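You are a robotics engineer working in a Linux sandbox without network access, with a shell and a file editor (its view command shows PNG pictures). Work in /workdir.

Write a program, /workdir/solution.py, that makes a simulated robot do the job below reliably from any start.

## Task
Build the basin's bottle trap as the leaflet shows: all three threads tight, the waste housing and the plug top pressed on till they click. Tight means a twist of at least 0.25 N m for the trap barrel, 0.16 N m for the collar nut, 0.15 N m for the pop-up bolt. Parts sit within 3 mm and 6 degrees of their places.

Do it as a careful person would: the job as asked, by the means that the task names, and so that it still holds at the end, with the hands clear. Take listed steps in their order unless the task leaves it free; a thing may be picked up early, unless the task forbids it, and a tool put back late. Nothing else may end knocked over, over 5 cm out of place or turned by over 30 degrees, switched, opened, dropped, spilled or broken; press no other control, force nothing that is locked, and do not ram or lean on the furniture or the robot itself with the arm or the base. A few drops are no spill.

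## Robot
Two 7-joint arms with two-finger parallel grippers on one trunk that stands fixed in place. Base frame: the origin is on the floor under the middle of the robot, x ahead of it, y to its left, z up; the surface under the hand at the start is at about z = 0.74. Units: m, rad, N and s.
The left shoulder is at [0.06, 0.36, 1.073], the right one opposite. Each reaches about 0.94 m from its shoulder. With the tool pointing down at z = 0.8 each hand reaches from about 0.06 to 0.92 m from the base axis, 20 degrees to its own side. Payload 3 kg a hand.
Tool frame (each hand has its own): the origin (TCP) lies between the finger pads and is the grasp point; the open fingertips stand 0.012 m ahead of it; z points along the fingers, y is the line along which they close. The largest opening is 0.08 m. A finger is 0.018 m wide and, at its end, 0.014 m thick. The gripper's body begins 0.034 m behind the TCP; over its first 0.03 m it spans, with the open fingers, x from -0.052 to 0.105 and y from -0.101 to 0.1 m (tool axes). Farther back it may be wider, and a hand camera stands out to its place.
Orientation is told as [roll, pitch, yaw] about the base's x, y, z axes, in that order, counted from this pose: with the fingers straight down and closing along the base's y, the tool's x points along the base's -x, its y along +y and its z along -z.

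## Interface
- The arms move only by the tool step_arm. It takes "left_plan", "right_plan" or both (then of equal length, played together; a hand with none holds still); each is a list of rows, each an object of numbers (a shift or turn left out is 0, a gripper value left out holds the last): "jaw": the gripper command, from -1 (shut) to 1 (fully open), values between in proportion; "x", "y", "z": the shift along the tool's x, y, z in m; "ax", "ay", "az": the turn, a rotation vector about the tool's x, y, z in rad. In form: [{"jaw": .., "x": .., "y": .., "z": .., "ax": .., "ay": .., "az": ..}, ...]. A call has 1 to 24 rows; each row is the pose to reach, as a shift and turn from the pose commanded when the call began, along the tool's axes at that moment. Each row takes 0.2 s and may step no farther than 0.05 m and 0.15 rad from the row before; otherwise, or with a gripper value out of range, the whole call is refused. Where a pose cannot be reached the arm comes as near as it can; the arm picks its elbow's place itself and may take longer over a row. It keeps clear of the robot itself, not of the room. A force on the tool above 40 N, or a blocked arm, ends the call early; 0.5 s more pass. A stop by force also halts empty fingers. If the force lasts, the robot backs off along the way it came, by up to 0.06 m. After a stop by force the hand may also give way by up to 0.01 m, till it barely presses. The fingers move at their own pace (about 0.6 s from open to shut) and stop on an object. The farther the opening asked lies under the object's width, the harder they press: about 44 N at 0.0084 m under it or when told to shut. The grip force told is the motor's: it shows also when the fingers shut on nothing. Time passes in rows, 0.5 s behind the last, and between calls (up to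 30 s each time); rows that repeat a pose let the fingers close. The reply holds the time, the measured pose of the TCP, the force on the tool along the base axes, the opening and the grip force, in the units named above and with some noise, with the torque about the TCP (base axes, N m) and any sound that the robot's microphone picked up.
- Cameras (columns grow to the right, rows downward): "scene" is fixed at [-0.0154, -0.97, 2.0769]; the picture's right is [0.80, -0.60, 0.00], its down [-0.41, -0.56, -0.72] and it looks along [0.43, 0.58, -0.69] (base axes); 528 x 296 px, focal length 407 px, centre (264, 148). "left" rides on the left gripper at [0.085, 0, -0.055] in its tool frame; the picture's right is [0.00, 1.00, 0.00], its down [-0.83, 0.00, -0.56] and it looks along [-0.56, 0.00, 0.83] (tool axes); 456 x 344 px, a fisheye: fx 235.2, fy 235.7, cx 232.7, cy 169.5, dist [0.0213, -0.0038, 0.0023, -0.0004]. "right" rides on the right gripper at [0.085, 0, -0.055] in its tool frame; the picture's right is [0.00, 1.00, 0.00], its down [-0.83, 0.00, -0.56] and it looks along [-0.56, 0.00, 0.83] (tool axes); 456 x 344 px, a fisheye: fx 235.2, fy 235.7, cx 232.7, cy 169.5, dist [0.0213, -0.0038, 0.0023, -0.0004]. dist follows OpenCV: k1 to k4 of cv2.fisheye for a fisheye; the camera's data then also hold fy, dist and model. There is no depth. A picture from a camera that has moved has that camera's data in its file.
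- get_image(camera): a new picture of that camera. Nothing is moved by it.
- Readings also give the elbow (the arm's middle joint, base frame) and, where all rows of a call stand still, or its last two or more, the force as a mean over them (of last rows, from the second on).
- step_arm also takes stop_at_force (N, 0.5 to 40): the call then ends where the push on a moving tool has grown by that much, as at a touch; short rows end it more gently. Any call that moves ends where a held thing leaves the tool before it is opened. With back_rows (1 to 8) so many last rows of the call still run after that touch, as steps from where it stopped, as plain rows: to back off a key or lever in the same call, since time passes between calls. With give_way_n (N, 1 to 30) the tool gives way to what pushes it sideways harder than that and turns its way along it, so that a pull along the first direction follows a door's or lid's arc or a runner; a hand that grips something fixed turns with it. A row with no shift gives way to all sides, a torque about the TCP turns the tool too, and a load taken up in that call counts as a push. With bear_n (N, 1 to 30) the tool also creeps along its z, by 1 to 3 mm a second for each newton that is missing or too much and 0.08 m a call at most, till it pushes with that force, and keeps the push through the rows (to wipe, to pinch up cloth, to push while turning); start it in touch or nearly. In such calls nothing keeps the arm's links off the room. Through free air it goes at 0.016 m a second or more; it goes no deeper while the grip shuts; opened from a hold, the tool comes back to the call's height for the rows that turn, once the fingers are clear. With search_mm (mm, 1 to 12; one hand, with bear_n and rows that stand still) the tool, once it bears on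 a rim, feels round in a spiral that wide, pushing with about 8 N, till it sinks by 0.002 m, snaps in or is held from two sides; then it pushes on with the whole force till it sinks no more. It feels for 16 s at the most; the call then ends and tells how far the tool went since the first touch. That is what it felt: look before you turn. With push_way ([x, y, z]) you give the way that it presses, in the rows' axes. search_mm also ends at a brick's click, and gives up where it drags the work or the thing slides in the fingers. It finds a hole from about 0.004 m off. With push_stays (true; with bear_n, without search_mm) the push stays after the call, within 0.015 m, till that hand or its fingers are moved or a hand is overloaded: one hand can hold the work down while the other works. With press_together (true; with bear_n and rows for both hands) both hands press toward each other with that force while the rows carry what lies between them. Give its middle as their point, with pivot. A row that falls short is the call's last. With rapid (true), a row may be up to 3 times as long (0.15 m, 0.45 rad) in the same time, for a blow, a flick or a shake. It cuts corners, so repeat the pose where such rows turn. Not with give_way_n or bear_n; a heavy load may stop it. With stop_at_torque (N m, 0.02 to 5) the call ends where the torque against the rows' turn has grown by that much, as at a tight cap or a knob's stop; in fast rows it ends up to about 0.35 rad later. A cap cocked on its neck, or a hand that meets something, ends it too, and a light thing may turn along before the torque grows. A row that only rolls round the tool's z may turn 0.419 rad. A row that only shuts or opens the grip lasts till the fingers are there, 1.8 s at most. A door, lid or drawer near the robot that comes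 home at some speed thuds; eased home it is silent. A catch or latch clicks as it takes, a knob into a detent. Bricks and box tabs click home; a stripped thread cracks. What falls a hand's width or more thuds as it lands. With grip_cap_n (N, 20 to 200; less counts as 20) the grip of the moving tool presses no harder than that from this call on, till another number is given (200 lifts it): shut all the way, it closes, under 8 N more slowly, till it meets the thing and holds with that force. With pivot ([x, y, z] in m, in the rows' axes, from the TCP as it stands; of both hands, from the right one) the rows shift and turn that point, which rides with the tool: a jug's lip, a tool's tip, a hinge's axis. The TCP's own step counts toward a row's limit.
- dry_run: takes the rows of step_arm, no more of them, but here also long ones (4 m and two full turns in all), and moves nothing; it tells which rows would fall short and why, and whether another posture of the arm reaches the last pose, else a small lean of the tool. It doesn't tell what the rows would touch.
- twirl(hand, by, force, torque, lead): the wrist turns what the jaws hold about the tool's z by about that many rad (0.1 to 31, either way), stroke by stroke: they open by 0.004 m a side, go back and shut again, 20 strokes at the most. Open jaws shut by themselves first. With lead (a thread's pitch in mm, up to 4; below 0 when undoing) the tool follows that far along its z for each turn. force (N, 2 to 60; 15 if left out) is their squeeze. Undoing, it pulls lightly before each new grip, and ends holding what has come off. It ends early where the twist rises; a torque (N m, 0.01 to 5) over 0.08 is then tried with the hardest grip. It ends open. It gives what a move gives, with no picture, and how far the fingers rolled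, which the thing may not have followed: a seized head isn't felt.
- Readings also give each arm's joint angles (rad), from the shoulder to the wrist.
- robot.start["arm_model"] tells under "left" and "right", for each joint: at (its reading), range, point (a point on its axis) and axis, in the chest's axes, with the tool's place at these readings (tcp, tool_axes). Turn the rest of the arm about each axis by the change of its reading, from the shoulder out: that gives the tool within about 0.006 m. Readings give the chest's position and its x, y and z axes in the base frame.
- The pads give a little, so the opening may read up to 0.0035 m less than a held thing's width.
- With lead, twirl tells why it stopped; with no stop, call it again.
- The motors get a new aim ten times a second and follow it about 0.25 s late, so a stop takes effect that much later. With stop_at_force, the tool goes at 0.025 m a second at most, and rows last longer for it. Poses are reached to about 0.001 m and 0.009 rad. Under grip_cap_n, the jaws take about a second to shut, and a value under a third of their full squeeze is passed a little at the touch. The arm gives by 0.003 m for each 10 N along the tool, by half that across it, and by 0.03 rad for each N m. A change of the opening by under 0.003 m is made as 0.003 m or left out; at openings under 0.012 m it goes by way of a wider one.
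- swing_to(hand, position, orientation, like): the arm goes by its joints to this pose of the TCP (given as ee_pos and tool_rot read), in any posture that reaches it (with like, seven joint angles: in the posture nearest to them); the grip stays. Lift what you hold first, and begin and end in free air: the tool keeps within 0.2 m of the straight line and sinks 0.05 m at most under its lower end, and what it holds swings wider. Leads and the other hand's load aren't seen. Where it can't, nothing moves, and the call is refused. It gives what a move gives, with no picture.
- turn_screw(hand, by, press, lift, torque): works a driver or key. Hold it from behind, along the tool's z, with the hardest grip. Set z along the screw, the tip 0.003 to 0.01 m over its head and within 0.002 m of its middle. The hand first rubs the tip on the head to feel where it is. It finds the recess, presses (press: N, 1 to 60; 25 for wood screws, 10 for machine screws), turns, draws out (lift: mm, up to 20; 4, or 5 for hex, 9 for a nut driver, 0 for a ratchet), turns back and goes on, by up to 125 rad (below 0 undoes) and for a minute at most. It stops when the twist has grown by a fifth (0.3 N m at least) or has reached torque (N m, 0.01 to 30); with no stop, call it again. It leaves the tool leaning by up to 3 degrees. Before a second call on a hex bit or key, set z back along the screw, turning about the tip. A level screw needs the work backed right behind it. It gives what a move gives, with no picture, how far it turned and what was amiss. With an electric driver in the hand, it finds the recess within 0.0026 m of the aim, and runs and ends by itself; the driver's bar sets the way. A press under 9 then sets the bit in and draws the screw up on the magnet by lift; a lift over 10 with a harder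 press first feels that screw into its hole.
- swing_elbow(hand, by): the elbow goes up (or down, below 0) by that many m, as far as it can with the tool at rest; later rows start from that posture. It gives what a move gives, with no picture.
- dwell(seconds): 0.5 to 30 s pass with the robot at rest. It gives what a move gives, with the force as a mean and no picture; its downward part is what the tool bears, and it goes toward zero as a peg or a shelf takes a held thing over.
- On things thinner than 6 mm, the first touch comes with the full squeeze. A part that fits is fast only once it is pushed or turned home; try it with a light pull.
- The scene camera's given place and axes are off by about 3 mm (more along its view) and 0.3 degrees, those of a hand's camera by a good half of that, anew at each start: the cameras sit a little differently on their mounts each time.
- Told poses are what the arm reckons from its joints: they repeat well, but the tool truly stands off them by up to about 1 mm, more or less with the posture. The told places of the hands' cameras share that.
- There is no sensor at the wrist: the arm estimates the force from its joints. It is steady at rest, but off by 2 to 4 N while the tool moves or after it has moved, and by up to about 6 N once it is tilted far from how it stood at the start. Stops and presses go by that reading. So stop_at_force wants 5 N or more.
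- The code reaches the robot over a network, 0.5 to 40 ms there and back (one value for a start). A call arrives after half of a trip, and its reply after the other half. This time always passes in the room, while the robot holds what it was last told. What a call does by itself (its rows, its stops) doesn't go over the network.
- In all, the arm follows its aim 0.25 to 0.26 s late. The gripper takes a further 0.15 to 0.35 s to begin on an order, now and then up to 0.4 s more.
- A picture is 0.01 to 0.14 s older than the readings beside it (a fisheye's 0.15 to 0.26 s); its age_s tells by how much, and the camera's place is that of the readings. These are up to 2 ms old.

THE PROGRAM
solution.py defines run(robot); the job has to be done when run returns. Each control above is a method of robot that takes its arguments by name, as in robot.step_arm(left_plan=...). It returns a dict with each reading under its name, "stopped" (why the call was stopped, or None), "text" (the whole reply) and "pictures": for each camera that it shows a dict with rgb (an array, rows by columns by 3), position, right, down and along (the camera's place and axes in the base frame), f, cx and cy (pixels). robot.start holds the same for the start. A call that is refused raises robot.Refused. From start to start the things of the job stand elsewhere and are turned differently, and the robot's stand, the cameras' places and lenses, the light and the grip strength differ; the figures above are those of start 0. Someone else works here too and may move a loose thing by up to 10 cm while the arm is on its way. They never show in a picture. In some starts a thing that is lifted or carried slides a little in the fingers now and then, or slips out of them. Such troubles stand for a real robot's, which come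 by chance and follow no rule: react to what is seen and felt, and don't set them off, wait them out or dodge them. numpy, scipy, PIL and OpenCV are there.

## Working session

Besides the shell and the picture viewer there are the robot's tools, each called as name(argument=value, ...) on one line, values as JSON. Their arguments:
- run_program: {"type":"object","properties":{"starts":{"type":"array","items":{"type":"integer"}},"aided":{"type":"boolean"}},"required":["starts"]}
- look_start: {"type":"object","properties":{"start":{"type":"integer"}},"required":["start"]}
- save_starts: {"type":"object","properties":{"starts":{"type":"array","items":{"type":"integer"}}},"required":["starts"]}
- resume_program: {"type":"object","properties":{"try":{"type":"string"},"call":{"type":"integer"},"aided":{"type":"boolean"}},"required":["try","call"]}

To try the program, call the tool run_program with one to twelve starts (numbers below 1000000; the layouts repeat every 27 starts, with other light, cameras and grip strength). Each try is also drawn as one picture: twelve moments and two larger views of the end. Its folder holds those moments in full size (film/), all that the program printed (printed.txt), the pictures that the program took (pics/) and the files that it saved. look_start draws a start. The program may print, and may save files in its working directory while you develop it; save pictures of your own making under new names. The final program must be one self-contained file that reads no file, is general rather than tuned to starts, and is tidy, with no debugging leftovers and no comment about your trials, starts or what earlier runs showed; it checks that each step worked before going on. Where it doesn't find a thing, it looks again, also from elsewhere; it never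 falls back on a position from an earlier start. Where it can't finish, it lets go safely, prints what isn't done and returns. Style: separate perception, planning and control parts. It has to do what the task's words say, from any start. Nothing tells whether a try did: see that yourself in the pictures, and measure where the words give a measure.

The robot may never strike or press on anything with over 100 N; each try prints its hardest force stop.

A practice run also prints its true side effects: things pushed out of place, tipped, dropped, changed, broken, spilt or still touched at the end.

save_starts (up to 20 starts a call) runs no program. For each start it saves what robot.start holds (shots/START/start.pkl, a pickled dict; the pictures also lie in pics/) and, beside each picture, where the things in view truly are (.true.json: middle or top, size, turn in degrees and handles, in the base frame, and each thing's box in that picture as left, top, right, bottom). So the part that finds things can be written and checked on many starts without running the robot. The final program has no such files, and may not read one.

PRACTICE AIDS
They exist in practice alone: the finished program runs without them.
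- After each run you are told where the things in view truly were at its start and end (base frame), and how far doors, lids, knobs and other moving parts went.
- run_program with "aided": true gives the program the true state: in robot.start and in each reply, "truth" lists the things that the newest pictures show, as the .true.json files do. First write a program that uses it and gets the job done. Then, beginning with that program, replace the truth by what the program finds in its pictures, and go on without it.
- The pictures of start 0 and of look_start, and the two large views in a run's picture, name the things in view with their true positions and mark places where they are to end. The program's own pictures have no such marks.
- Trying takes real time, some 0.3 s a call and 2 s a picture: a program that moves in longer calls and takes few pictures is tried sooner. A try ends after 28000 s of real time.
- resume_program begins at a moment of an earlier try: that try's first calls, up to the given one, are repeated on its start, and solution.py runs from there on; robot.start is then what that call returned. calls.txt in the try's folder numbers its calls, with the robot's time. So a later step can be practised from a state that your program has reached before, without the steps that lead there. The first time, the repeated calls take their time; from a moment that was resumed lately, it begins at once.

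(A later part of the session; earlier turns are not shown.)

```bash
cd /workdir && cat src/50_control.py
```

```text
# ======================================================================
# Control
# ======================================================================

ROWS, ROW_SHIFT, ROW_TURN, ROW_ROLL = 24, 0.04, 0.13, 0.4
TWIST_STEP, TWIST_MARGIN, GIVE = 0.14, 1.3, 0.03
TOUCH, FIRM_SQUEEZE, RING_SQUEEZE = 7.0, 200, 20
PARKED = {"left": Pose([0.52, 0.45, 1.0], DOWN), "right": Pose([0.52, -0.45, 1.0], DOWN)}


class Setback(Exception):
    """A move or a check went wrong; the step starts anew from what is then seen."""


def rows_through(poses):
    """Each pose as a shift and a turn; a turn grows past half a circle where the poses go on that way."""
    rows, last = [], np.zeros(3)
    for pose in poses:
        vector = turn_of(pose.R)
        last = min(vector, vector - 2 * np.pi * unit(vector), key=lambda choice: np.linalg.norm(choice - last))
        rows.append(np.r_[pose.t, last])
    return np.array(rows)


def plan_of(rows):
    return [dict(zip(("x", "y", "z", "ax", "ay", "az"), map(float, row))) for row in rows]


def paced(path, step):
    """Poses one row apart along a path, gathering speed at its start and losing it toward its end."""
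    gaps = np.array([a.gap(b) for a, b in pairwise(path)])
    marks = np.r_[0, np.cumsum((gaps / (step, ROW_TURN)).max(axis=1) + 1e-9)]
    speeds = np.zeros(0)
    while speeds.sum() < marks[-1]:
        k = np.arange(len(speeds) + 1)
        speeds = np.minimum(np.minimum(0.4 * (k + 1), 0.15 * (k[::-1] + 1) ** 1.4 + 0.0015 / step), 1)
    places = np.interp(np.cumsum(speeds) / speeds.sum() * marks[-1], marks, np.arange(len(path)))
    firsts = np.minimum(places.astype(int), len(path) - 2)
    return [path[i].toward(path[i + 1], place - i) for i, place in zip(firsts, places)]


class Rig:
    """The robot's controls and readings, in terms of poses."""

    def __init__(self, robot):
        self.robot, self.readings, self.clicks = robot, dict(robot.start), 0
        self.mounts = {hand: Pose() for hand in HANDS}

    def call(self, control, **arguments):
        try:
            reply = getattr(self.robot, control)(**arguments)
        except self.robot.Refused as refusal:
            raise Setback(f"{control} was refused: {refusal}") from refusal
        self.readings.update(reply)
        self.clicks += "heard" in reply["text"] and any(word in reply["text"] for word in ("snap", "click"))
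        return reply

    def pose(self, hand):
        R = Rotation.from_euler("xyz", self.readings[f"{hand}_tool_rot"]).as_matrix() @ DOWN
        return Pose(self.readings[f"{hand}_ee_pos"], R)

    def width(self, hand):
        return self.readings[f"{hand}_width"]

    def force(self, hand):
        return np.array(self.readings[f"{hand}_contact_force"])

    def strains(self, hand, axis):
        """Three measures of the twist with which a hand turns a thing clockwise against the other hand.

        They are the torque on the one, the moment on the other about the thing's axis, and how far that one gives.
        """
        side = other(hand)
        torques = {each: self.readings[f"{each}_wrist_torque"][2] for each in HANDS}
        moment = torques[side] + np.cross(self.pose(side).t - axis, self.force(side))[2]
        return np.array([torques[hand], -moment, -azimuth(self.pose(side).axis) / GIVE])

    def look(self, hand):
        time.sleep(0.3)
        picture = self.call("get_image", camera=hand)["pictures"][hand]
        return View(picture, hand, self.pose(hand), self.width(hand), self.mounts)

    def step(self, hand, rows, stop_at_force=None):
        """Plays rows from the pose last commanded. Returns whether the touch that was asked for ended them."""
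        guard = {"stop_at_force": stop_at_force} if stop_at_force else {}
        stopped = self.call("step_arm", **{f"{hand}_plan": plan_of(rows)}, **guard)["stopped"]
        if stopped and not (stop_at_force and "as was asked" in stopped):
            raise Setback(stopped)
        return bool(stopped)

    def follow(self, hand, poses, stop_at_force=None):
        """Takes the tool through poses one row apart. Returns whether a touch ended the way."""
        while poses:
            back = self.pose(hand).inverse()
            rows = rows_through([back @ pose for pose in poses[:ROWS]])
            leaps = np.linalg.norm(np.diff(rows[:, 3:], axis=0), axis=1) > 0.148
            count = leaps.argmax() + 1 if leaps.any() else len(rows)
            if self.step(hand, rows[:count], stop_at_force):
                return True
            distance, angle = self.pose(hand).gap(poses[count - 1])
            if distance > 0.007 or angle > 0.05:
                raise Setback(f"the {hand} arm fell short of its aim")
            poses = poses[count:]
        return False

    def move(self, hand, goal, step=ROW_SHIFT / 2, stop_at_force=None):
        return self.follow(hand, paced([self.pose(hand), goal], step), stop_at_force)

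    def trim(self, hand, goal):
        """Corrects what a move has left over, as long as that helps."""
        before = np.inf
        for _ in range(3):
            error = max(np.array(self.pose(hand).gap(goal)) / (0.0005, 0.007))
            if error < 1 or error > 0.8 * before:
                return
            self.move(hand, goal)
            before = error

    def feel(self, hand, goal, step=0.004, force=TOUCH):
        """Moves slowly toward the goal till something stops the hand twice. Returns how far short it stands."""
        short = np.inf
        for _ in range(5):
            touched = self.move(hand, goal, step, force)
            before, short = short, self.pose(hand).gap(goal)[0]
            if not touched or short > before - 0.001:
                break
        return short

    def reaches(self, hand, poses):
        """Whether the arm can follow these poses from where it stands."""
        back = self.pose(hand).inverse()
        picks = np.unique(np.linspace(0, len(poses) - 1, ROWS).round().astype(int))
        rows = rows_through([back @ poses[i] for i in picks])
        return "fall short" not in self.call("dry_run", **{f"{hand}_plan": plan_of(rows)})["text"]

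    def push(self, hand, depth):
        """Lowers the hand's aim, whatever holds the hand back."""
        down = -self.pose(hand).R[2]
        self.step(hand, [np.r_[down * depth * share, 0, 0, 0] for share in (0.5, 1, 1)])

    def swivel(self, hand, angle, sink=0.0):
        """Turns the hand's aim clockwise about the vertical through its pads, and lowers it on the way."""
        down = -self.pose(hand).R[2]
        axis, stride = (Z, ROW_ROLL) if down[2] > 0.9995 else (down, ROW_TURN)
        calls = int(abs(angle) / stride / (ROWS - 3)) + 1
        count = int(abs(angle) / stride / calls + 0.7) + 1
        shares = np.cumsum([0.5] + [1] * (count - 1) + [0.5]) / count / calls
        rows = [np.r_[axis * sink * share + PAD_CENTRE * (Z - turn(axis * angle * share) @ Z), axis * angle * share]
                for share in shares]
        for _ in range(calls):
            self.step(hand, rows)

    def set_jaws(self, hand, opening, squeeze=None):
        """Returns why the fingers were stopped on their way, if they were."""
        plan = [{"jaw": float(np.clip(opening / 0.04 - 1, -1, 1))}]
        return self.call("step_arm", **{f"{hand}_plan": plan}, **{"grip_cap_n": squeeze} if squeeze else {})["stopped"]

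    def grip(self, hand, width, squeeze=FIRM_SQUEEZE):
        """Shuts the fingers and checks that they hold something of this width."""
        for _ in range(2):
            stopped = self.set_jaws(hand, 0.0, squeeze)
            if stopped:
                raise Setback(stopped)
            if self.width(hand) < width + 0.002:
                break
        if not self.holds(hand, width):
            raise Setback(f"the {hand} hand has shut to {self.width(hand):.4f} m, not to {width:.4f} m")

    def holds(self, hand, width):
        return max(width - 0.0045, 0.0018) < self.width(hand) < width + 0.003

    def swing(self, hand, goal, joints):
        angles = Rotation.from_matrix(goal.R @ DOWN).as_euler("xyz")
        self.call("swing_to", hand=hand, position=goal.t.tolist(), orientation=angles.tolist(), like=joints.tolist())


# What a hand has taken: the part, how the hand holds it now, and how it rested before.
Load = namedtuple("Load", "name grasp rested")
# Places round the aim at which a part is tried when it lands on a rim.
TRIALS = [np.zeros(3)] + [radius * heading(k * np.pi / 3 + twist)
                          for radius, twist in ((0.0013, 0), (0.0026, np.pi / 6)) for k in (0, 3, 1, 4, 2, 5)]


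class Hands:
    """Moves of the hands among the things: travelling, taking, putting, pressing and turning."""

    def __init__(self, rig, planner, world):
        self.rig, self.planner, self.world = rig, planner, world
        self.loads, self.at_work = dict.fromkeys(HANDS), dict.fromkeys(HANDS, True)

    @contextmanager
    def trying(self, hand, tool):
        """Has later plans shun this pose of the hand if what is done there ends in a setback."""
        try:
            yield
        except Setback:
            self.planner.shunned.append((hand, tool))
            raise

    def travel(self, hand, goal, opening=None, near=(), alone=True):
        """Takes a hand through the air to a pose; unless told otherwise, the other hand first leaves the board."""
        rig, load = self.rig, self.loads[hand]
        if alone and self.at_work[other(hand)] and not self._leave(other(hand)):
            self.park_both()
        if opening is not None and abs(rig.width(hand) - opening) > 0.002:
            self._change_opening(hand, opening)
        with self.trying(hand, goal):
            while not self._take_route(hand, goal, near):
                if not self.at_work[hand]:
                    raise Setback(f"the {hand} hand has no free way")
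                self.park(hand)
        if load and not rig.holds(hand, load.grasp.width):
            raise Setback(f"the {load.name} is no longer held")

    def _change_opening(self, hand, opening):
        """Moves the empty fingers; if a thing is in their way, the hand first leaves the board."""
        rig, before = self.rig, self.rig.width(hand)
        rooms = [self.planner.hand_room(self.world, [rig.pose(hand)], width)[:2]
                 for width in np.linspace(before, opening, 6)]
        if np.min(rooms) < 0.002:
            self.park(hand)
        rig.set_jaws(hand, opening)
        if rig.width(hand) > opening + 0.004 and rig.readings[f"{hand}_finger_force"] > 8:
            rig.set_jaws(hand, before)
            self.park(hand)
            rig.set_jaws(hand, opening)

    def _take_route(self, hand, goal, near):
        rig, load, world = self.rig, self.loads[hand], self.world
        skin = load.grasp.tool.local(SHAPES[load.name].skin[::3]) if load else None
        beside = (rig.pose(other(hand)), rig.width(other(hand)))
        routes = self.planner.routes(world, hand, rig.pose(hand), goal, rig.width(hand), skin, near, beside)
        for legs in islice(routes, 10):
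            starts = [rig.pose(hand)] + [leg[-1] for leg in legs]
            poses = [pose for start, leg in zip(starts, legs) for pose in paced([start, *leg], ROW_SHIFT)]
            if rig.reaches(hand, poses):
                self.at_work[hand] = True
                rig.follow(hand, poses)
                return True
        return False

    def park(self, hand):
        if not self._leave(hand):
            raise Setback(f"the {hand} hand has no free way off the board")

    def park_both(self):
        """Takes both hands off the board; one may have to wait for the other."""
        for hand in [hand for hand in HANDS if not self._leave(hand)]:
            self.park(hand)

    def _leave(self, hand):
        """Takes a hand off the board and brings its arm back to an easy posture. Returns whether it had a way."""
        rig, goal = self.rig, PARKED[hand]
        if not self._take_route(hand, goal, ()):
            pose = rig.pose(hand)
            inward = 0.06 * unit((self.planner.arms[hand].shoulder - pose.t) * (1, 1, 0))
            ways = [pose.shifted(shift).at_height(max(pose.t[2], z))
                    for z in (1.08, 1.03) for shift in (2 * inward, inward, 0 * Z)]
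            if not any(self._take_route(hand, way, ()) for way in ways):
                return False
        easy = self.planner.arms[hand].solve([goal])[2][0]
        if np.abs(rig.readings[f"{hand}_joint angles"] - easy).max() > 0.25:
            rig.swing(hand, goal, easy)
        self.at_work[hand] = False
        return True

    def close_in(self, hand, tool, grasp, squeeze=FIRM_SQUEEZE):
        """Brings the open fingers from a hover round a part, and shuts them."""
        with self.trying(hand, tool):
            self.rig.move(hand, tool.backed(0.035), 0.01)
            self.feel_in(hand, tool.backed(0.035), tool)
            self.rig.grip(hand, grasp.width, squeeze)

    def feel_in(self, hand, start, tool):
        """Takes the open fingers from a start straight to where they are round a part."""
        self.rig.trim(hand, start)
        if self.rig.feel(hand, tool) > 0.003:
            raise Setback("something is in the fingers' way")
        self.rig.trim(hand, tool)

    def take(self, hand, name, grasp):
        """Grips a part from a hover over it and lifts it a little."""
        tool = self.world.things[name] @ grasp.tool
        self.close_in(hand, tool, grasp, RING_SQUEEZE if name in RINGS else FIRM_SQUEEZE)
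        self.loads[hand] = Load(name, grasp, self.world.things.pop(name))
        self.rig.move(hand, tool.shifted(0.03 * Z), 0.01)

    def load_pose(self, hand):
        return self.rig.pose(hand) @ self.loads[hand].grasp.tool.inverse()

    def hold_as(self, hand, held):
        """Notes the pose that a hand's load has in its tool frame."""
        load = self.loads[hand]
        self.loads[hand] = load._replace(grasp=load.grasp._replace(tool=held.inverse()))

    def let_go(self, hand, opening, back=HOVER):
        """Opens the fingers and draws them back along themselves; from the side, they first rise off any ledge."""
        rig = self.rig
        rig.set_jaws(hand, opening)
        if self.loads[hand] and rig.pose(hand).axis[2] > -0.7:
            rig.move(hand, rig.pose(hand).shifted(0.004 * Z), 0.004)
        self.loads[hand] = None
        rig.move(hand, rig.pose(hand).backed(back), 0.012)

    def lower(self, hand, tool, entry, slack):
        """Lowers what a hand holds to where the tool has this pose; entry is how far above that it may meet a rim.

        Where it stops more than the slack too high, it is raised and tried a little aside.
        If it comes nearly down at best, it is left there for the cameras to judge; so it is soon where the rim
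        is so low that a part which has slid in the fingers cannot be told from one that stands on it.
        """
        offsets, nearly_down = (TRIALS[:7], 0.007) if entry < 0.005 else (TRIALS, 0.0045)
        stops = []
        for offset in offsets:
            stops.append(self.sink(hand, tool.shifted(offset), entry + 0.003, OVERSHOOT))
            if stops[-1] < slack:
                return
        if min(stops) > nearly_down:
            raise Setback("the part does not go down to its place")
        best = np.argmin(stops + 0.6 * np.linalg.norm(offsets, axis=1))
        self.sink(hand, tool.shifted(offsets[best]), entry + 0.003, OVERSHOOT)

    def sink(self, hand, tool, above, below):
        """Feels down from above a pose to below it. Returns how far over the pose the hand is stopped."""
        rig, start = self.rig, tool.shifted(above * Z)
        if rig.pose(hand).t[2] < start.t[2] - 0.001:
            rig.move(hand, rig.pose(hand).at_height(start.t[2]), 0.01)
        if rig.feel(hand, start) > 0.003:
            raise Setback("something is in the part's way")
        rig.trim(hand, start)
        rig.feel(hand, tool.shifted(-below * Z), 0.003)
        return rig.pose(hand).t[2] - tool.t[2]

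    def hook_over(self, hand, tool, ring):
        """Lowers a ring that is held by its wall over a rim, its far side first and deepest.

        Returns whether the arm reaches that.
        """
        rig, inward = self.rig, unit((ring.t - tool.t) * (1, 1, 0))
        steep, slight = (tool.turned(dip * np.cross(Z, inward), tool.at_height(ring.t[2]).t) for dip in (0.17, 0.08))
        beyond = steep.shifted(0.0018 * inward + 0.0065 * Z)
        if not rig.reaches(hand, [beyond.shifted(0.01 * Z), beyond]):
            return False
        self.sink(hand, beyond, 0.01, 0.0)
        for goal in (steep.shifted(0.0055 * Z), slight.shifted(0.002 * Z), tool.shifted(0.001 * Z),
                     tool.shifted(-OVERSHOOT * Z)):
            rig.feel(hand, goal, 0.002)
        return True

    def pass_over(self, giver, part, grasp):
        """Holds a load out in this pose, takes it with the other hand and draws the first one back."""
        rig, taker, (name, given, _) = self.rig, other(giver), self.loads[giver]
        self.travel(giver, part @ given.tool)
        rig.trim(giver, part @ given.tool)
        tool = part @ grasp.tool
        self.travel(taker, tool.backed(SIDE_HOVER), grasp.opening, alone=False)
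        try:
            self.close_in(taker, tool, grasp)
        except Setback:
            self.let_go(taker, grasp.opening, SIDE_HOVER)
            raise
        self.loads[taker] = Load(name, grasp, Pose())
        self.let_go(giver, release_opening(given), SIDE_HOVER)

    def press(self, hand, tool, force, till_click=False):
        """Presses with the fingertips on what lies at the tool's pose. Returns whether it clicked."""
        rig, clicks, pushed = self.rig, self.rig.clicks, 0.0
        rig.move(hand, tool.shifted(0.008 * Z), 0.01)
        rig.trim(hand, tool.shifted(0.008 * Z))
        unloaded = rig.force(hand)[2]
        rig.feel(hand, tool.shifted(-0.012 * Z), 0.003)
        try:
            while rig.force(hand)[2] - unloaded < force and pushed < 0.04 and not (till_click and rig.clicks > clicks):
                rig.push(hand, 0.0025)
                pushed += 0.0025
        finally:
            rig.push(hand, -pushed - 0.002)
            rig.move(hand, tool.shifted(HOVER * Z), 0.012)
        return rig.clicks > clicks

    def stroke_start(self, name, sweep):
        return self.world.stood_up(name) @ sweep.first

    def come_round(self, name, sweep):
        """Brings the open fingers from a hover down round a part, ready for a stroke."""
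        tool = self.stroke_start(name, sweep)
        with self.trying(sweep.hand, tool):
            self.feel_in(sweep.hand, tool.shifted(HOVER * Z), tool)

    def rise_from(self, name, hand):
        """Opens the fingers round a part on the trap and lifts them off."""
        self.rig.set_jaws(hand, HOLDS[name][0] + 0.012)
        self.rig.move(hand, self.rig.pose(hand).shifted(HOVER * Z), 0.012)

    def swing_back(self, name, sweep, angle):
        """Opens the fingers after a stroke and turns them back to its start."""
        self.rig.set_jaws(sweep.hand, HOLDS[name][0] + 0.012)
        self.rig.swivel(sweep.hand, -angle, -0.001)
        self.rig.trim(sweep.hand, self.stroke_start(name, sweep))

    def wind(self, name, sweep, angle):
        """Turns a threaded part clockwise, stroke by stroke, and leans on it so that the thread bites."""
        rig, hand, thread, lean = self.rig, sweep.hand, THREADS[name], 0.006
        strokes = int(np.ceil(angle / sweep.angle))
        for stroke in range(strokes):
            if stroke:
                self.swing_back(name, sweep, angle / strokes)
            lead = np.clip(self.world.proud(name), 0, thread.pitch * angle / strokes / (2 * np.pi))
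            rig.grip(hand, HOLDS[name][0], 30)
            rig.push(hand, lean)
            height = rig.pose(hand).t[2]
            rig.swivel(hand, angle / strokes, lead)
            sunk = np.clip(height - rig.pose(hand).t[2] + 0.0003, 0, lead)
            rig.push(hand, sunk - lead - lean)
            self.world.things[name] = self.world.things[name].shifted(-sunk * Z)

    def twist(self, name, sweep):
        """Twists a part against the other hand till the twist has thrice been high. Returns how high it was.

        The squeeze is so light that the fingers slip before the thread is overloaded; it grows if they slip too soon.
        """
        rig, hand, thread, axis = self.rig, sweep.hand, THREADS[name], self.world.things[name].t
        steps, squeeze = max(int(min(sweep.angle, 1.8) / TWIST_STEP), 1), thread.squeeze
        rig.call("dwell", seconds=0.5)
        unloaded, twists, level = rig.strains(hand, axis), [0.0, 0.0], 0.0
        for stroke in range(int(12 / (steps * TWIST_STEP)) + 1):
            if stroke:
                self.swing_back(name, sweep, steps * TWIST_STEP)
            rig.grip(hand, HOLDS[name][0], squeeze)
            for _ in range(steps):
                rig.swivel(hand, TWIST_STEP)
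                twists.append(np.median(rig.strains(hand, axis) - unloaded))
                level = sorted(twists[-8:])[-3]
                if level > TWIST_MARGIN * thread.twist:
                    return level
            if level > 0.7 * thread.twist:
                squeeze = min(1.25 * squeeze, FIRM_SQUEEZE)
        return level
```

```bash
cd /workdir && cat src/60_job.py | sed -n 1,380p
```

```text
# ======================================================================
# The job
# ======================================================================

# Where each hand stands to look over the table, and the region in which the board is sought.
LOOKOUTS = {"right": ((0.704, -0.06), (0.754, -0.22), (0.704, -0.38)),
            "left": ((0.704, 0.42), (0.754, 0.26), (0.704, 0.10))}
LOOKOUT_Z, LOOKOUT_PITCH = 0.941, 0.316
BOARD_REGION = (np.array([0.6, -0.25]), np.array([0.93, 0.25]))
LIKELY = 0.46


class Scout:
    """Takes the hand cameras to where they see the things, and keeps the world up to date.

    close_views names the loose parts that need no further look, with the views in which they were seen from close by.
    """

    def __init__(self, hands):
        self.hands, self.rig, self.planner, self.world = hands, hands.rig, hands.planner, hands.world
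        self.close_views, self.misses = {}, []

    def look_over_table(self, shift=0 * Z):
        views = []
        for hand, places in LOOKOUTS.items():
            for x, y in places:
                tool = Pose([x, y, LOOKOUT_Z], pointing(np.pi, LOOKOUT_PITCH)).shifted(shift)
                for rise in (0.0, 0.05, 0.1):
                    if np.isfinite(self.planner.costs(self.world, hand, [[tool.shifted(rise * Z)]], 0.08)[0]):
                        self.hands.travel(hand, tool.shifted(rise * Z), 0.08)
                        views.append(self.rig.look(hand))
                        break
        return views

    def look_from_all_sides(self):
        """Views of the board's middle with each hand turned four ways."""
        views = []
        for hand, side in zip(HANDS, (1, -1)):
            for yaw in (1.5, 0.2, -1.1, -2.4):
                place = self.world.board(np.array([0, 0.17 * side, 0.137]))
                self.hands.travel(hand, Pose([min(place[0] - 0.03, 0.72), *place[1:]], pointing(np.pi + side * yaw)))
                views.append(self.rig.look(hand))
        return views

    def table_bounds(self):
        return self.world.board.t[:2] - BOARD_HALF - 0.1, self.world.board.t[:2] + BOARD_HALF + 0.1

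    def survey(self):
        """Finds the board, corrects the cameras' mounts and finds all the parts."""
        world = self.world
        for shift in (0 * Z, 0.04 * Z - 0.06 * X):
            views = self.look_over_table(shift)
            board = find_board(views, *BOARD_REGION)
            if board:
                break
        else:
            raise Setback("the board with the holder is not to be seen")
        world.set_board(board)
        score, base = settle("base", Pose(board.t), best_views(views, board.t, 4), world.others())
        if score > DOUBTFUL:
            world.things["base"] = upright(base).at_height(BOARD_Z)
        for name, place in zip(("seal", "gasket"), RAILS):
            self.seek(name, views, board.t[:2] + place - 0.03, board.t[:2] + place + 0.03)
        calibrate(views + self.look_from_all_sides(), world)
        for name in set(RINGS) & set(world.things):
            world.lay(name, world.things[name])
        for name in RESTS:
            if name not in world.things:
                self.seek(name, views, *self.table_bounds())
        self.close_views = {name: [] for name in world.loose() if world.stands_plainly(name)}

    def seek(self, name, views, low, high, last=None, least=DOUBTFUL):
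        """Searches the views for a part, but not where close looks have twice missed it. Returns whether it's found."""
        def refuted(pose):
            return sum(each == name and pose.gap(missed)[0] < 0.02 for each, missed in self.misses) > 1

        score, pose = search(name, views, self.world, low, high, refuted=refuted)
        if score > least:
            self.world.lay(name, as_before(name, last or self.world.board, pose))
            self.close_views.pop(name, None)
        return score > least

    def look_at(self, point, distance, count=2, views=(), worth=lambda tool: 0.0, **angles):
        """Views of a point from so many different sides, the given views among them. A hand with a load holds still."""
        busy = [hand for hand in HANDS if self.hands.loads[hand]]
        beside = (self.rig.pose(busy[0]), self.rig.width(busy[0])) if busy else None
        options = self.planner.viewpoints(self.world, point, distance, beside, **angles)
        options, views = [option for option in options if option[1] not in busy], list(views)

        def effort(option):
            cost, hand, tool = option
            sight = unit(point - (tool @ CAMERA).t)
            sameness = sum(max(0.8 - between(sight, unit(point - view.camera.t)), 0) for view in views)
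            way, angle = self.rig.pose(hand).gap(tool)
            return cost + way + 0.15 * angle + 0.6 * (not self.hands.at_work[hand]) + 6 * sameness - worth(tool)

        for _ in range(count + 3):
            if not options or len(views) >= count:
                break
            _, hand, tool = min(options, key=effort)
            options = [option for option in options if option[1] != hand or option[2].gap(tool)[1] > 0.3]
            try:
                self.hands.travel(hand, tool, 0.08, alone=not busy)
                views.append(self.rig.look(hand))
            except Setback as setback:
                print(f"No view from there: {setback}")
        return views

    def look_at_load(self, view):
        """A hand's view of its load, and one by the other hand if that has a way there."""
        (name, grasp, _), helper = self.hands.loads[view.hand], other(view.hand)
        self.world.things[name] = view.tool @ grasp.tool.inverse()
        try:
            views = self.look_at(self.world.middle(name), 0.19, 2, [view], pitches=(-18, -34, -50, 90))
            if self.hands.at_work[helper]:
                self.hands.park(helper)
            return views
        finally:
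            del self.world.things[name]

    def check_load(self, view):
        """Takes over how a hand holds its load. Returns how well the view bears that out."""
        name, grasp, _ = self.hands.loads[view.hand]
        score, held = fit_held(name, grasp.tool.inverse(), [view])
        if name in RINGS and score < SURE:
            tipped = fit_slid(name, grasp.tool.inverse(), [view])
            if tipped[0] > 1.3 * score:
                score, held = tipped
        if score > 0.25:
            self.hands.hold_as(view.hand, held)
        return score

    def check_slide(self, view):
        """Like check_load; but where the load seems to have slid, the other hand's camera has to bear that out."""
        name, grasp, _ = self.hands.loads[view.hand]
        held, near = grasp.tool.inverse(), self.check_load(view)
        score, slid = fit_slid(name, held, [view])
        if score > 1.2 * near and (np.array(held.gap(slid)) > (0.002, 0.06)).any():
            views = self.look_at_load(view)
            score, slid = fit_slid(name, held, views)
            if score > max((1.15 if len(views) > 1 else 1.8) * fit_held(name, held, views)[0], 0.25):
                self.hands.hold_as(view.hand, slid)

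    def sees_taker_risen(self, hand, lift):
        """Whether the part of the trap that takes a hand's load has come up with the load by this lift."""
        world, views = self.world, self.look_at_load(self.rig.look(hand))
        load = (self.hands.loads[hand].name, self.hands.load_pose(hand))
        name = STEPS[load[0]].taker
        low, high = (settle(name, each.things[name], views, [*each.others(name), load], AT_HEIGHT, known=True)[0]
                     for each in (world, world.with_trap(lambda pose: pose.shifted(lift * Z))))
        return high > max(low, 0.3)

    def find(self, name, last):
        """Finds a part that is not where it was thought to be: first round its last pose, then all over the table."""
        if last:
            place = last(SHAPES[name].middle)[:2]
            views = self.look_at(np.r_[place, BOARD_Z + 0.03], 0.25, pitches=(0, 18, 34))
            if self.seek(name, views, place - 0.13, place + 0.13, last, LIKELY):
                return
        for shift in (0 * Z, 0.04 * Z - 0.06 * X):
            if self.seek(name, self.look_over_table(shift), *self.table_bounds(), last):
                return
        raise Setback(f"the {name} is not to be seen")

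    def inspect(self, name):
        """Looks closely at a part that does not plainly stand on the board, or that was lost."""
        world, pose, middle = self.world, self.world.things[name], self.world.middle(name)
        if name in self.close_views:
            return
        views = self.look_at(middle, 0.16)
        score, pose = refit(name, pose, views, world) if views else (0.0, pose)
        if score < SURE and views:
            found = search(name, views, world, middle[:2] - 0.025, middle[:2] + 0.025)
            score, pose = max((score, pose), found, key=itemgetter(0))
        if score < DOUBTFUL:
            self.misses.append((name, world.things[name]))
            raise Setback(f"the {name} is not where it was")
        if name in ("barrel", *HOLDS_UPSIDE_DOWN):
            pose = either_way(name, pose, views, world)[1]
        world.lay(name, as_before(name, world.things[name], pose))
        if name == "bolt":
            self.find_bolt_thread()
        self.close_views[name] = views

    def find_bolt_thread(self):
        """Tells the bolt's two ends apart by the ripple of its thread."""
        world, ripples = self.world, np.zeros((0, 2))
        for distance in (0.075, 0.085, 0.1):
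            pose, middle = world.things["bolt"], world.middle("bolt")
            views = self.look_at(middle, distance, 1, pitches=(0, -10, 10), bearings=(0.0, 0.2, 0.4),
                                 worth=lambda tool: -8 * abs(unit((tool @ CAMERA).t - middle) @ pose.axis))
            for view in views:
                score, near = settle("bolt", pose, [view], world.others("bolt"), known=True)
                if score < 0.25:
                    raise Setback("the bolt is not where it was")
                ends = (near, end_for_end("bolt", squared("bolt", near)))
                ripples = np.r_[ripples, [[thread_ripple(end, view) for end in ends]]]
            foot, head = np.nan_to_num(ripples, nan=0.0).max(axis=0, initial=0.0)
            if max(foot, head) > 2.5 * min(foot, head) > 0:
                break
        if head > foot:
            world.things["bolt"] = squared("bolt", end_for_end("bolt", world.things["bolt"]))

    def confirm(self, name, views):
        """Checks that a loose part still rests as it was seen, and takes over its finer pose."""
        before, middle = self.world.things[name], self.world.middle(name)
        if self.world.is_at_trap(before):
            score, pose = settle(name, before, views, self.world.others(name), AT_HEIGHT, known=True)
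        else:
            score, pose = refit(name, before, views, self.world)
            if DOUBTFUL < score < SURE and self.close_views.get(name):
                joint = refit(name, before, self.close_views[name] + views, self.world)
                score, pose = max((score, pose), joint, key=itemgetter(0))
        if score < DOUBTFUL:
            raise Setback(f"the {name} is not where it was")
        self.world.things[name] = pose
        if np.linalg.norm(self.world.middle(name) - middle) > 0.008 or before.gap(pose)[1] > 0.25:
            raise Setback(f"the {name} rests otherwise than was thought")

    def aim_at(self, name, views, screens=()):
        """Takes over the place of a part on the trap, whose height is known. Returns whether the views show it."""
        world = self.world
        score, pose = settle(name, world.things[name], views, [*world.others(name), *screens], AT_HEIGHT, known=True)
        if score > DOUBTFUL:
            world.things[name] = pose
        return score > DOUBTFUL

    def track(self, name, views):
        """Takes over the pose of a part on the trap, at whatever height. Returns whether the views show it."""
        score, pose = fit_on_trap(name, views, self.world) if views else (0.0, None)
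        seen = score > SEEN_ON_TRAP.get(name, DOUBTFUL)
        if seen:
            heights = BOARD_Z + np.array([STEPS[name].seat, STEPS[name].rest])
            errors = np.abs(heights - pose.t[2])
            self.world.things[name] = pose.at_height(heights[errors.argmin()]) if errors.min() < 0.0015 else pose
        return seen

    def track_outlet(self, views):
        """Takes over where the barrel's outlet points."""
        score, pose = fit_on_trap("barrel", views, self.world)
        if score > DOUBTFUL:
            self.world.things["barrel"] = Pose(self.world.things["barrel"].t, upright(pose).R)

    def relocate(self, name, last=None):
        """Finds a part that last had this pose; if that is at the trap or not known, it may sit there."""
        world = self.world
        if not last or world.is_at_trap(last):
            world.things[name] = world.place_for(name, STEPS[name].rest)
            if self.track(name, self.look_at_trap(name, 3)):
                return
        world.things.pop(name, None)
        self.find(name, last)

    def look_at_trap(self, name, count=2, views=()):
        top = self.world.place_for(name, STEPS[name].rest + SHAPES[name].height).t
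        return self.look_at(top, 0.16 if name == "barrel" else 0.13, count, views)

    def sees_on_trap(self, name, views=()):
        """Whether a part sits on the trap, as seen from two sides and in doubt from four."""
        for count in (2, 4):
            views = self.look_at_trap(name, count, views)
            if self.track(name, views) and self.world.is_put_on(name):
                return True
        return False


class Job:
    """The leaflet's steps, each with its checks and its ways out of trouble."""

    def __init__(self, robot):
        self.rig, self.planner, self.world = Rig(robot), Planner(robot.start), World()
        self.hands = Hands(self.rig, self.planner, self.world)
        self.scout = Scout(self.hands)
        self.handled, self.done, self.fastened, self.doubted = None, [], set(), set()

    def build(self):
        self.attempt(self.scout.survey, "finding the parts")
        for name in STEPS:
            if name == "sieve":
                self.clear_ahead()
            self.attempt(partial(self.build_up_to, name), f"fitting the {name}")

    def build_up_to(self, last):
        """Does the steps up to this part's that are not done, or that have come undone."""
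        while last not in self.done:
            name = list(STEPS)[len(self.done)]
            self.install(name)
            self.done.append(name)

    def attempt(self, action, what, tries=12):
        """Does something till it works, setting things right after each setback."""
        self.planner.shunned.clear()
        for k in range(tries):
            try:
                if k:
                    self.recover()
                return action()
            except Setback as setback:
                print(f"While {what}: {setback}")
        raise Setback(f"gave up {what}")

    def free_hands(self):
        """Sets down what the hands carry and draws them back from what they touch."""
        rig, hands = self.rig, self.hands
        for hand in sorted(HANDS, key=lambda hand: (hands.loads[hand] is not None, -rig.pose(hand).axis[2])):
            load = hands.loads[hand]
            if load and rig.holds(hand, load.grasp.width):
                self.raise_load(hand, rig.pose(hand))
                self.set_down(hand)
            elif hands.at_work[hand]:
                width = load.grasp.opening if load else rig.width(hand)
                gripping = rig.readings[f"{hand}_finger_force"] > 8 and width > 0.002
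                near = min(self.planner.hand_room(self.world, [rig.pose(hand)], width)[:2]) < 0.01
                if load or gripping or near:
                    hands.let_go(hand, min(width + 0.009 * gripping, 0.08), 0.04)

    def recover(self):
        """Frees the hands and finds the part that was being handled; after trouble at the trap, checks the trap."""
        world, name = self.world, self.handled
        carried = (self.hands.load_pose(hand) for hand in HANDS if self.hands.loads[hand])
        last = world.things.get(name) or next(carried, None)
        self.free_hands()
        if name in self.fastened:
            self.check_fastened(name)
        elif name:
            world.built = [built for built in world.built if built != name]
            if self.handled:
                self.scout.relocate(name, last)
            if last and world.is_at_trap(last) and not world.is_at_trap(world.things[name]):
                self.check_last_step()
        self.handled = None

    def check_last_step(self):
        """Takes the last step back if its part no longer sits right."""
        name = self.done[-1] if self.done else None
        if name in self.fastened:
            self.check_fastened(name)
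        elif name and not self.scout.sees_on_trap(name):
            self.world.built.remove(self.done.pop())
            self.handled = name
            self.scout.relocate(name, self.world.board)

    def check_fastened(self, name, views=()):
        """Checks a part that is fast on the trap; if it stands off its place, the whole trap may lean."""
        if not self.scout.sees_on_trap(name, views):
            self.straighten(name)
            self.check_on_trap(name)
        self.handled = None

    def clear_ahead(self):
        """Moves away the parts that the growing trap would put out of the hands' reach."""
        world = self.world
        for name in world.loose():
            if list(STEPS).index(name) > list(STEPS).index("barrel") and world.aside(name) < 0.14:
                in_outlet_sweep = world.top(name) > BOARD_Z + 0.06 and world.aside(name) < 0.1
                if in_outlet_sweep or self.planner.will_be_blocked(world, name):
                    try:
                        self.attempt(partial(self.move_aside, name), f"moving the {name} aside", 4)
                    except Setback as setback:
                        print(f"Left for later: {setback}")
                        self.recover()

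    def install(self, name):
        world = self.world
        if name not in world.built:
            if name not in world.things:
                self.scout.relocate(name)
            for stray in world.loose():
                if stray != name and world.is_at_trap(world.things[stray]):
                    self.move_aside(stray)
            if not (world.is_put_on(name) or world.is_at_trap(world.things[name]) and self.scout.sees_on_trap(name)):
                self.bring(name)
            world.built.append(name)
        if name in THREADS:
            self.run_down(name)
            self.tighten(name)
        elif name in CLICKS:
            self.click_home(name)
```

```bash
cd /workdir && cat src/60_job.py | sed -n 380,720p
```

```text
            self.click_home(name)
        elif name in RINGS:
            self.seat_ring(name)

    # Carrying

    def with_room(self, plan, point, spare=()):
        """The plan for the world as it is; if there is none, a loose part near the point is first moved aside."""
        world, result = self.world, plan(self.world)
        neighbours = [name for name in world.loose() if name not in spare]
        for name in sorted(neighbours, key=lambda name: np.linalg.norm(world.middle(name) - point))[:3]:
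            if result is None and plan(world.changed(**{name: None})) is not None:
                self.move_aside(name, spare)
                result = plan(world)
        if result is None:
            raise Setback("no hand has room there")
        return result

    def bring(self, name):
        """Takes a part to the trap, by way of a free spot if no grasp serves both where it is and there.

        A ring that tips between the pads is put down again and taken a little deeper.
        """
        deeper = 0.0
        for _ in range(5):
            self.handled = name
            self.scout.inspect(name)
            if is_upside_down(name, self.world.things[name]):
                self.turn_over(name)
            carry = self.planner.to_trap(self.world, name)
            if carry is None or carry.cost > 7:
                self.move_aside(name)
                continue
            self.fetch(name, carry.hand, carry.grasp._replace(tool=carry.grasp.tool.shifted(-deeper * Z)))
            if name not in RINGS or between(self.hands.loads[carry.hand].grasp.tool.R[2], carry.grasp.tool.R[2]) < 0.16:
                return self.put_on(carry.hand, name, carry.targets)
            self.set_down(carry.hand)
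            deeper = min(deeper + 0.0007, 0.0014)
        raise Setback(f"no hand can take the {name} to the trap")

    def pick_up(self, name, spare=()):
        """Takes a part with a grasp that serves to put it on a free spot. Returns the plan for that."""
        self.handled = name
        self.scout.inspect(name)
        carry = self.with_room(partial(self.planner.to_free_spot, name=name), self.world.middle(name), (name, *spare))
        self.fetch(name, carry.hand, carry.grasp)
        return carry

    def move_aside(self, name, spare=()):
        from_trap, steps = self.world.is_at_trap(self.world.things[name]), len(self.done)
        carry = self.pick_up(name, spare)
        self.set_down(carry.hand, carry.targets)
        if from_trap:
            self.check_last_step()
            if len(self.done) < steps:
                raise Setback(f"the step before has come undone with the {name}")

    def turn_over(self, name):
        """Passes a part that rests upside down from hand to hand and puts it down upright."""
        giver = self.pick_up(name).hand
        handover = self.planner.handover(self.world, giver, name, self.hands.loads[giver].grasp)
        if handover is None:
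            raise Setback(f"the hands cannot pass the {name} between them")
        self.hands.pass_over(giver, *handover)
        self.set_down(other(giver))
        self.handled = name

    def fetch(self, name, hand, grasp):
        """Hovers over a part, checks where it is, takes it and checks that the hand has it."""
        rig, hands, views = self.rig, self.hands, []
        self.handled, tool = name, self.world.things[name] @ grasp.tool
        hovers = [tool.backed(HOVER + 0.05), tool.backed(HOVER).shifted(0.05 * Z)]
        costs = self.planner.costs(self.world, hand, [[hover] for hover in hovers], grasp.opening)
        with hands.trying(hand, tool):
            for hover in ([hovers[costs.argmin()]] if np.isfinite(costs.min()) else []) + [tool.backed(HOVER)]:
                hands.travel(hand, hover, grasp.opening, [name])
                views.append(rig.look(hand))
                self.scout.confirm(name, views)
        hands.take(hand, name, grasp)
        rested = hands.loads[hand].rested
        score = self.scout.check_load(rig.look(hand))
        if self.world.is_at_trap(rested):
            if score < 0.22:
                self.put_back(hand, rested @ grasp.tool, f"the hand has taken something other than the {name}")
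            self.raise_load(hand, rested @ grasp.tool)

    def put_back(self, hand, low, why):
        """Lowers a load to where the hand had this pose, lets go of it and ends the step."""
        self.rig.feel(hand, low)
        name, grasp, _ = self.hands.loads[hand]
        self.world.things[name] = self.hands.load_pose(hand)
        self.hands.let_go(hand, release_opening(grasp))
        raise Setback(why)

    def best_target(self, hand, targets):
        name, grasp, _ = self.hands.loads[hand]
        costs = self.planner.put_costs(self.world, hand, name, grasp, targets, 0.003) if targets else np.array([np.inf])
        if not np.isfinite(costs.min()):
            raise Setback(f"the {name} cannot be put there as it is held")
        return targets[np.argmin(costs + [0.15 * self.rig.pose(hand).gap(t @ grasp.tool)[1] for t in targets])]

    def raise_load(self, hand, low):
        """Lifts a load clear of the trap if it is there; one that brings a part up from its low pose goes back."""
        rig, part = self.rig, self.hands.load_pose(hand)
        if self.world.is_at_trap(part):
            rig.move(hand, rig.pose(hand).shifted(max(self.world.trap_top() + OVER_TRAP - part.t[2], 0) * Z), 0.01)
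            lift = rig.pose(hand).t[2] - low.t[2]
            if lift > 0.015 and self.scout.sees_taker_risen(hand, lift):
                self.put_back(hand, low, f"the {self.hands.loads[hand].name} is stuck on the trap")

    def set_down(self, hand, planned=()):
        """Puts a hand's load on a free spot of the board."""
        rig, hands, world = self.rig, self.hands, self.world
        name, grasp, rested = hands.loads[hand]
        target = self.best_target(hand, self.planner.spots_for(world, hand, name, grasp, rested, planned))
        hands.travel(hand, (target @ grasp.tool).shifted(0.03 * Z))
        rig.feel(hand, (target @ grasp.tool).shifted(-0.006 * Z), 0.003)
        world.lay(name, dropped(name, hands.load_pose(hand), world))
        hands.let_go(hand, release_opening(grasp))
        self.scout.close_views[name] = views = [rig.look(hand)]
        score, pose = refit(name, world.things[name], views, world)
        if score < DOUBTFUL:
            raise Setback(f"the {name} did not stay where it was put")
        world.lay(name, pose)
        self.handled = None

    def put_on(self, hand, name, targets):
        """Holds a part over the trap, looks at both from two sides, lowers it and lets go."""
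        rig, hands, world, step = self.rig, self.hands, self.world, STEPS[name]
        target = self.best_target(hand, targets)
        over = target.at_height(world.trap_top() + OVER_TRAP)
        grasp = hands.loads[hand].grasp
        sides = [pose @ grasp.tool for pose in spun(over, (0.8, -0.8, 0.45, -0.45))]
        costs = self.planner.costs(world, hand, [[side] for side in sides], grasp.width)
        costs += [0.2 * rig.pose(hand).gap(side)[1] + (k > 1) for k, side in enumerate(sides)]
        views = []
        for hover in ([sides[costs.argmin()]] if costs.min() < 3 else []) + [over @ grasp.tool]:
            hands.travel(hand, hover, near=world.built)
            views.append(rig.look(hand))
        self.scout.check_slide(views[-1])
        grasp = hands.loads[hand].grasp
        seen = self.scout.aim_at(step.taker, views, [(name, view.tool @ grasp.tool.inverse()) for view in views])
        if not seen and self.done[-1:] == [step.taker] and step.taker not in self.fastened | self.doubted:
            self.doubted.add(step.taker)
            raise Setback(f"the {step.taker} is not to be seen under the {name}")
        height = stop_height(name, grasp.tool.inverse())
        target = Pose(world.place_for(name, height).t, target.R)
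        longer = self.gauge_bolt(hand, target) if name == "bolt" else 0.0
        tool = (target @ grasp.tool).shifted(longer * Z)
        if not (name == "washer" and hands.hook_over(hand, tool, target)):
            hands.lower(hand, tool, max(step.entry - height, 0.002), step.slack)
        world.things[name] = target
        hands.let_go(hand, release_opening(grasp))
        self.check_on_trap(name, [rig.look(hand)])

    def gauge_bolt(self, hand, target):
        """Sets the held bolt's tip on the flange's rim. Returns how much lower than was thought it hangs."""
        rig, grasp = self.rig, self.hands.loads[hand].grasp
        over, rim = rig.pose(hand), BOARD_Z + STEPS["flange"].seat + SHAPES["flange"].height
        tool = target.at_height(rim) @ grasp.tool
        longer = self.hands.sink(hand, tool.shifted(0.0225 * tool.R[:, 1] * (1, 1, 0)), 0.008, 0.007)
        rig.move(hand, rig.pose(hand).at_height(over.t[2]), 0.01)
        rig.move(hand, tool.at_height(over.t[2]), 0.01)
        return longer if abs(longer) < 0.006 else 0.0

    def check_on_trap(self, name, views=()):
        if not self.scout.sees_on_trap(name, views):
            raise Setback(f"the {name} does not sit right on the trap")
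        self.handled = None

    # Pressing

    def press_on(self, name, force, tried):
        """Presses on a part with the fingertips, across the ways that were tried."""
        rig, hands, world = self.rig, self.hands, self.world
        options = self.planner.press_poses(world, name, tried)
        if not options:
            raise Setback(f"no hand can press on the {name}")
        _, hand, tool = min(options, key=lambda o: o[0] + rig.pose(o[1]).gap(o[2]) @ np.array([2.0, 0.2]))
        self.handled, before = name, world.things[name].t
        hands.travel(hand, tool.shifted(HOVER * Z), PRESS_OPENINGS[name], world.built)
        self.scout.aim_at(name, [rig.look(hand)])
        tried.append(tool.shifted(world.things[name].t - before))
        if hands.press(hand, tried[-1], force, name in CLICKS):
            self.fastened.add(name)
        self.check_on_trap(name, [rig.look(hand)])

    def seat_ring(self, name):
        tried = []
        while self.world.proud(name) > 0.0018 or self.world.things[name].tilt > 0.07:
            if len(tried) == 4:
                self.world.built.remove(name)
                self.move_aside(name)
                raise Setback(f"the {name} does not go down to its seat")
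            self.press_on(name, 8 + 4 * len(tried), tried)

    def click_home(self, name):
        tried = []
        while name not in self.fastened:
            if len(tried) == 2:
                raise Setback(f"the {name} does not click")
            self.press_on(name, 34 + 3 * len(tried), tried)

    # Screwing

    def hover_for(self, name, sweep, alone=True):
        """Brings a hand over a part on the trap, ready to turn it. Returns as much of the sweep as it reaches."""
        self.handled, hands = name, self.hands
        hover = hands.stroke_start(name, sweep).shifted(HOVER * Z)
        hands.travel(sweep.hand, hover, HOLDS[name][0] + 0.012, self.world.built, alone)
        self.scout.aim_at(name, [self.rig.look(sweep.hand)])
        tool, axis = hands.stroke_start(name, sweep), self.world.stood_up(name).t
        with hands.trying(sweep.hand, tool):
            for angle in np.arange(sweep.angle, 0.3, -0.4):
                if self.rig.reaches(sweep.hand, [tool.turned(-a * Z, axis) for a in np.linspace(0, angle + 0.15, 16)]):
                    return sweep._replace(angle=angle)
            raise Setback(f"the {sweep.hand} hand cannot turn the {name}")

    def reach_round(self, name):
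        """Brings the hand that suits best down round a part on the trap. Returns its sweep."""
        sweeps = [sweep for sweep in (self.planner.sweep(self.world, hand, name) for hand in HANDS) if sweep]
        if not sweeps:
            raise Setback(f"no hand can turn the {name}")
        sweep = self.hover_for(name, min(sweeps, key=lambda s: s.cost + 0.5 * (not self.hands.at_work[s.hand])))
        self.hands.come_round(name, sweep)
        return sweep

    def turn_part(self, name, angle):
        """Turns a threaded part clockwise, then looks how high it stands and where the outlet points."""
        rig, world, sweep = self.rig, self.world, self.reach_round(name)
        self.hands.wind(name, sweep, angle)
        self.hands.rise_from(name, sweep.hand)
        top = world.things["barrel"].t + 0.09 * Z
        views = self.scout.look_at(top, 0.18, 3, [rig.look(sweep.hand)], pitches=(0, 18))
        if name != "barrel":
            self.scout.track_outlet(views)
        self.check_on_trap(name, views)
        if world.proud(name) < STEPS[name].rest - STEPS[name].seat - 0.003:
            self.fastened.add(name)

    def run_down(self, name):
        """Turns a part down its thread till it stands on its seat."""
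        for _ in range(3):
            if self.world.proud(name) < 0.0017:
                return
            self.turn_part(name, 2 * np.pi * (self.world.proud(name) / THREADS[name].pitch + 0.3))
        raise Setback(f"the {name} does not go down its thread")

    def tighten(self, name):
        """Turns the outlet to where it suits, holds the trap with one hand and twists the part with the other."""
        world, planner, thread = self.world, self.planner, THREADS[name]
        for _ in range(3):
            angle = self.with_room(lambda world: planner.outlet_turn(world, name), world.board.t)
            if angle == 0:
                break
            self.turn_part(name, angle)
        counter = self.with_room(lambda world: planner.counter(world, name), world.board.t)
        side = upright(world.things[thread.counter]) @ counter.grasp.tool
        self.hands.travel(counter.hand, side.backed(SIDE_HOVER).shifted(counter.lift * Z), counter.grasp.opening,
                          world.built)
        sweep = self.hover_for(name, counter.sweep, alone=False)
        self.hands.come_round(name, sweep)
        try:
            self.lift_trap(name, sweep.hand, counter.lift)
            self.hold_trap(name, counter)
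            twist = self.hands.twist(name, sweep)
        finally:
            self.release_trap(name, sweep.hand, counter)
        if twist < TWIST_MARGIN * thread.twist:
            raise Setback(f"the {name} took a twist of only {twist:.2f} N m")
        print(f"The {name} is tight with a twist of {twist:.2f} N m")
        self.fastened.add(name)
        self.check_fastened(name, [self.rig.look(sweep.hand)])

    def straighten(self, name):
        """Sets the trap upright by its topmost part if it has stuck leaning in the holder."""
        rig, world, foot = self.rig, self.world, self.world.board.t
        world.change_trap(lambda pose: upright(pose).shifted((foot - pose.t) * (1, 1, 0)))
        lean = fit_lean(self.scout.look_at_trap(name, 3), world)
        if np.linalg.norm(lean) < 0.03:
            return
        standing = dict(world.things)
        world.change_trap(lambda pose: pose.turned(lean, foot))
        try:
            hand = self.reach_round(name).hand
            rig.grip(hand, HOLDS[name][0])
            rig.feel(hand, rig.pose(hand).shifted(standing[name].t - world.stood_up(name).t), 0.003, 2 * TOUCH)
            rig.push(hand, 0.006)
            rig.push(hand, -0.006)
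            self.hands.rise_from(name, hand)
        finally:
            world.things.update(standing)

    def lift_trap(self, name, hand, lift):
        """Lifts the trap out of the holder by this part, where the other hand has to hold the base."""
        if lift:
            self.rig.grip(hand, HOLDS[name][0])
            self.world.change_trap(lambda pose: pose.shifted(lift * Z))
            self.rig.move(hand, self.rig.pose(hand).shifted(lift * Z), 0.012)

    def hold_trap(self, name, counter):
        """Grips the trap from the side."""
        world, held = self.world, THREADS[name].counter
        self.scout.aim_at(held, [self.rig.look(counter.hand)])
        tool = upright(world.things[held]) @ counter.grasp.tool
        self.hands.close_in(counter.hand, tool, counter.grasp)

    def release_trap(self, name, hand, counter):
        """Takes the side hand away, sets the trap back into the holder if it was lifted, and lets go of it."""
        rig, hands, world = self.rig, self.hands, self.world
        if rig.pose(counter.hand).axis[2] > -0.5:
            hands.let_go(counter.hand, counter.grasp.opening, SIDE_HOVER)
        lift = world.things["base"].t[2] - BOARD_Z
        if lift > 0.02:
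            world.change_trap(lambda pose: pose.shifted(-lift * Z))
            if rig.holds(hand, HOLDS[name][0]):
                rig.grip(hand, HOLDS[name][0])
                hands.lower(hand, rig.pose(hand).shifted(-lift * Z), STEPS["base"].entry, STEPS["base"].slack)
        hands.rise_from(name, hand)

    def finish(self):
        """Frees the hands, takes them off the board and tells what is left undone."""
        for _ in range(3):
            try:
                self.free_hands()
                self.hands.park_both()
                break
            except Setback as setback:
                print(f"While clearing the hands: {setback}")
        left = [name for name in STEPS if name not in self.done]
        print(f"Not done: {', '.join(left)}" if left else "The trap is built")


def run(robot):
    job = Job(robot)
    try:
        job.build()
    except Exception as trouble:
        print(f"Stopping: {trouble}")
    job.finish()
```

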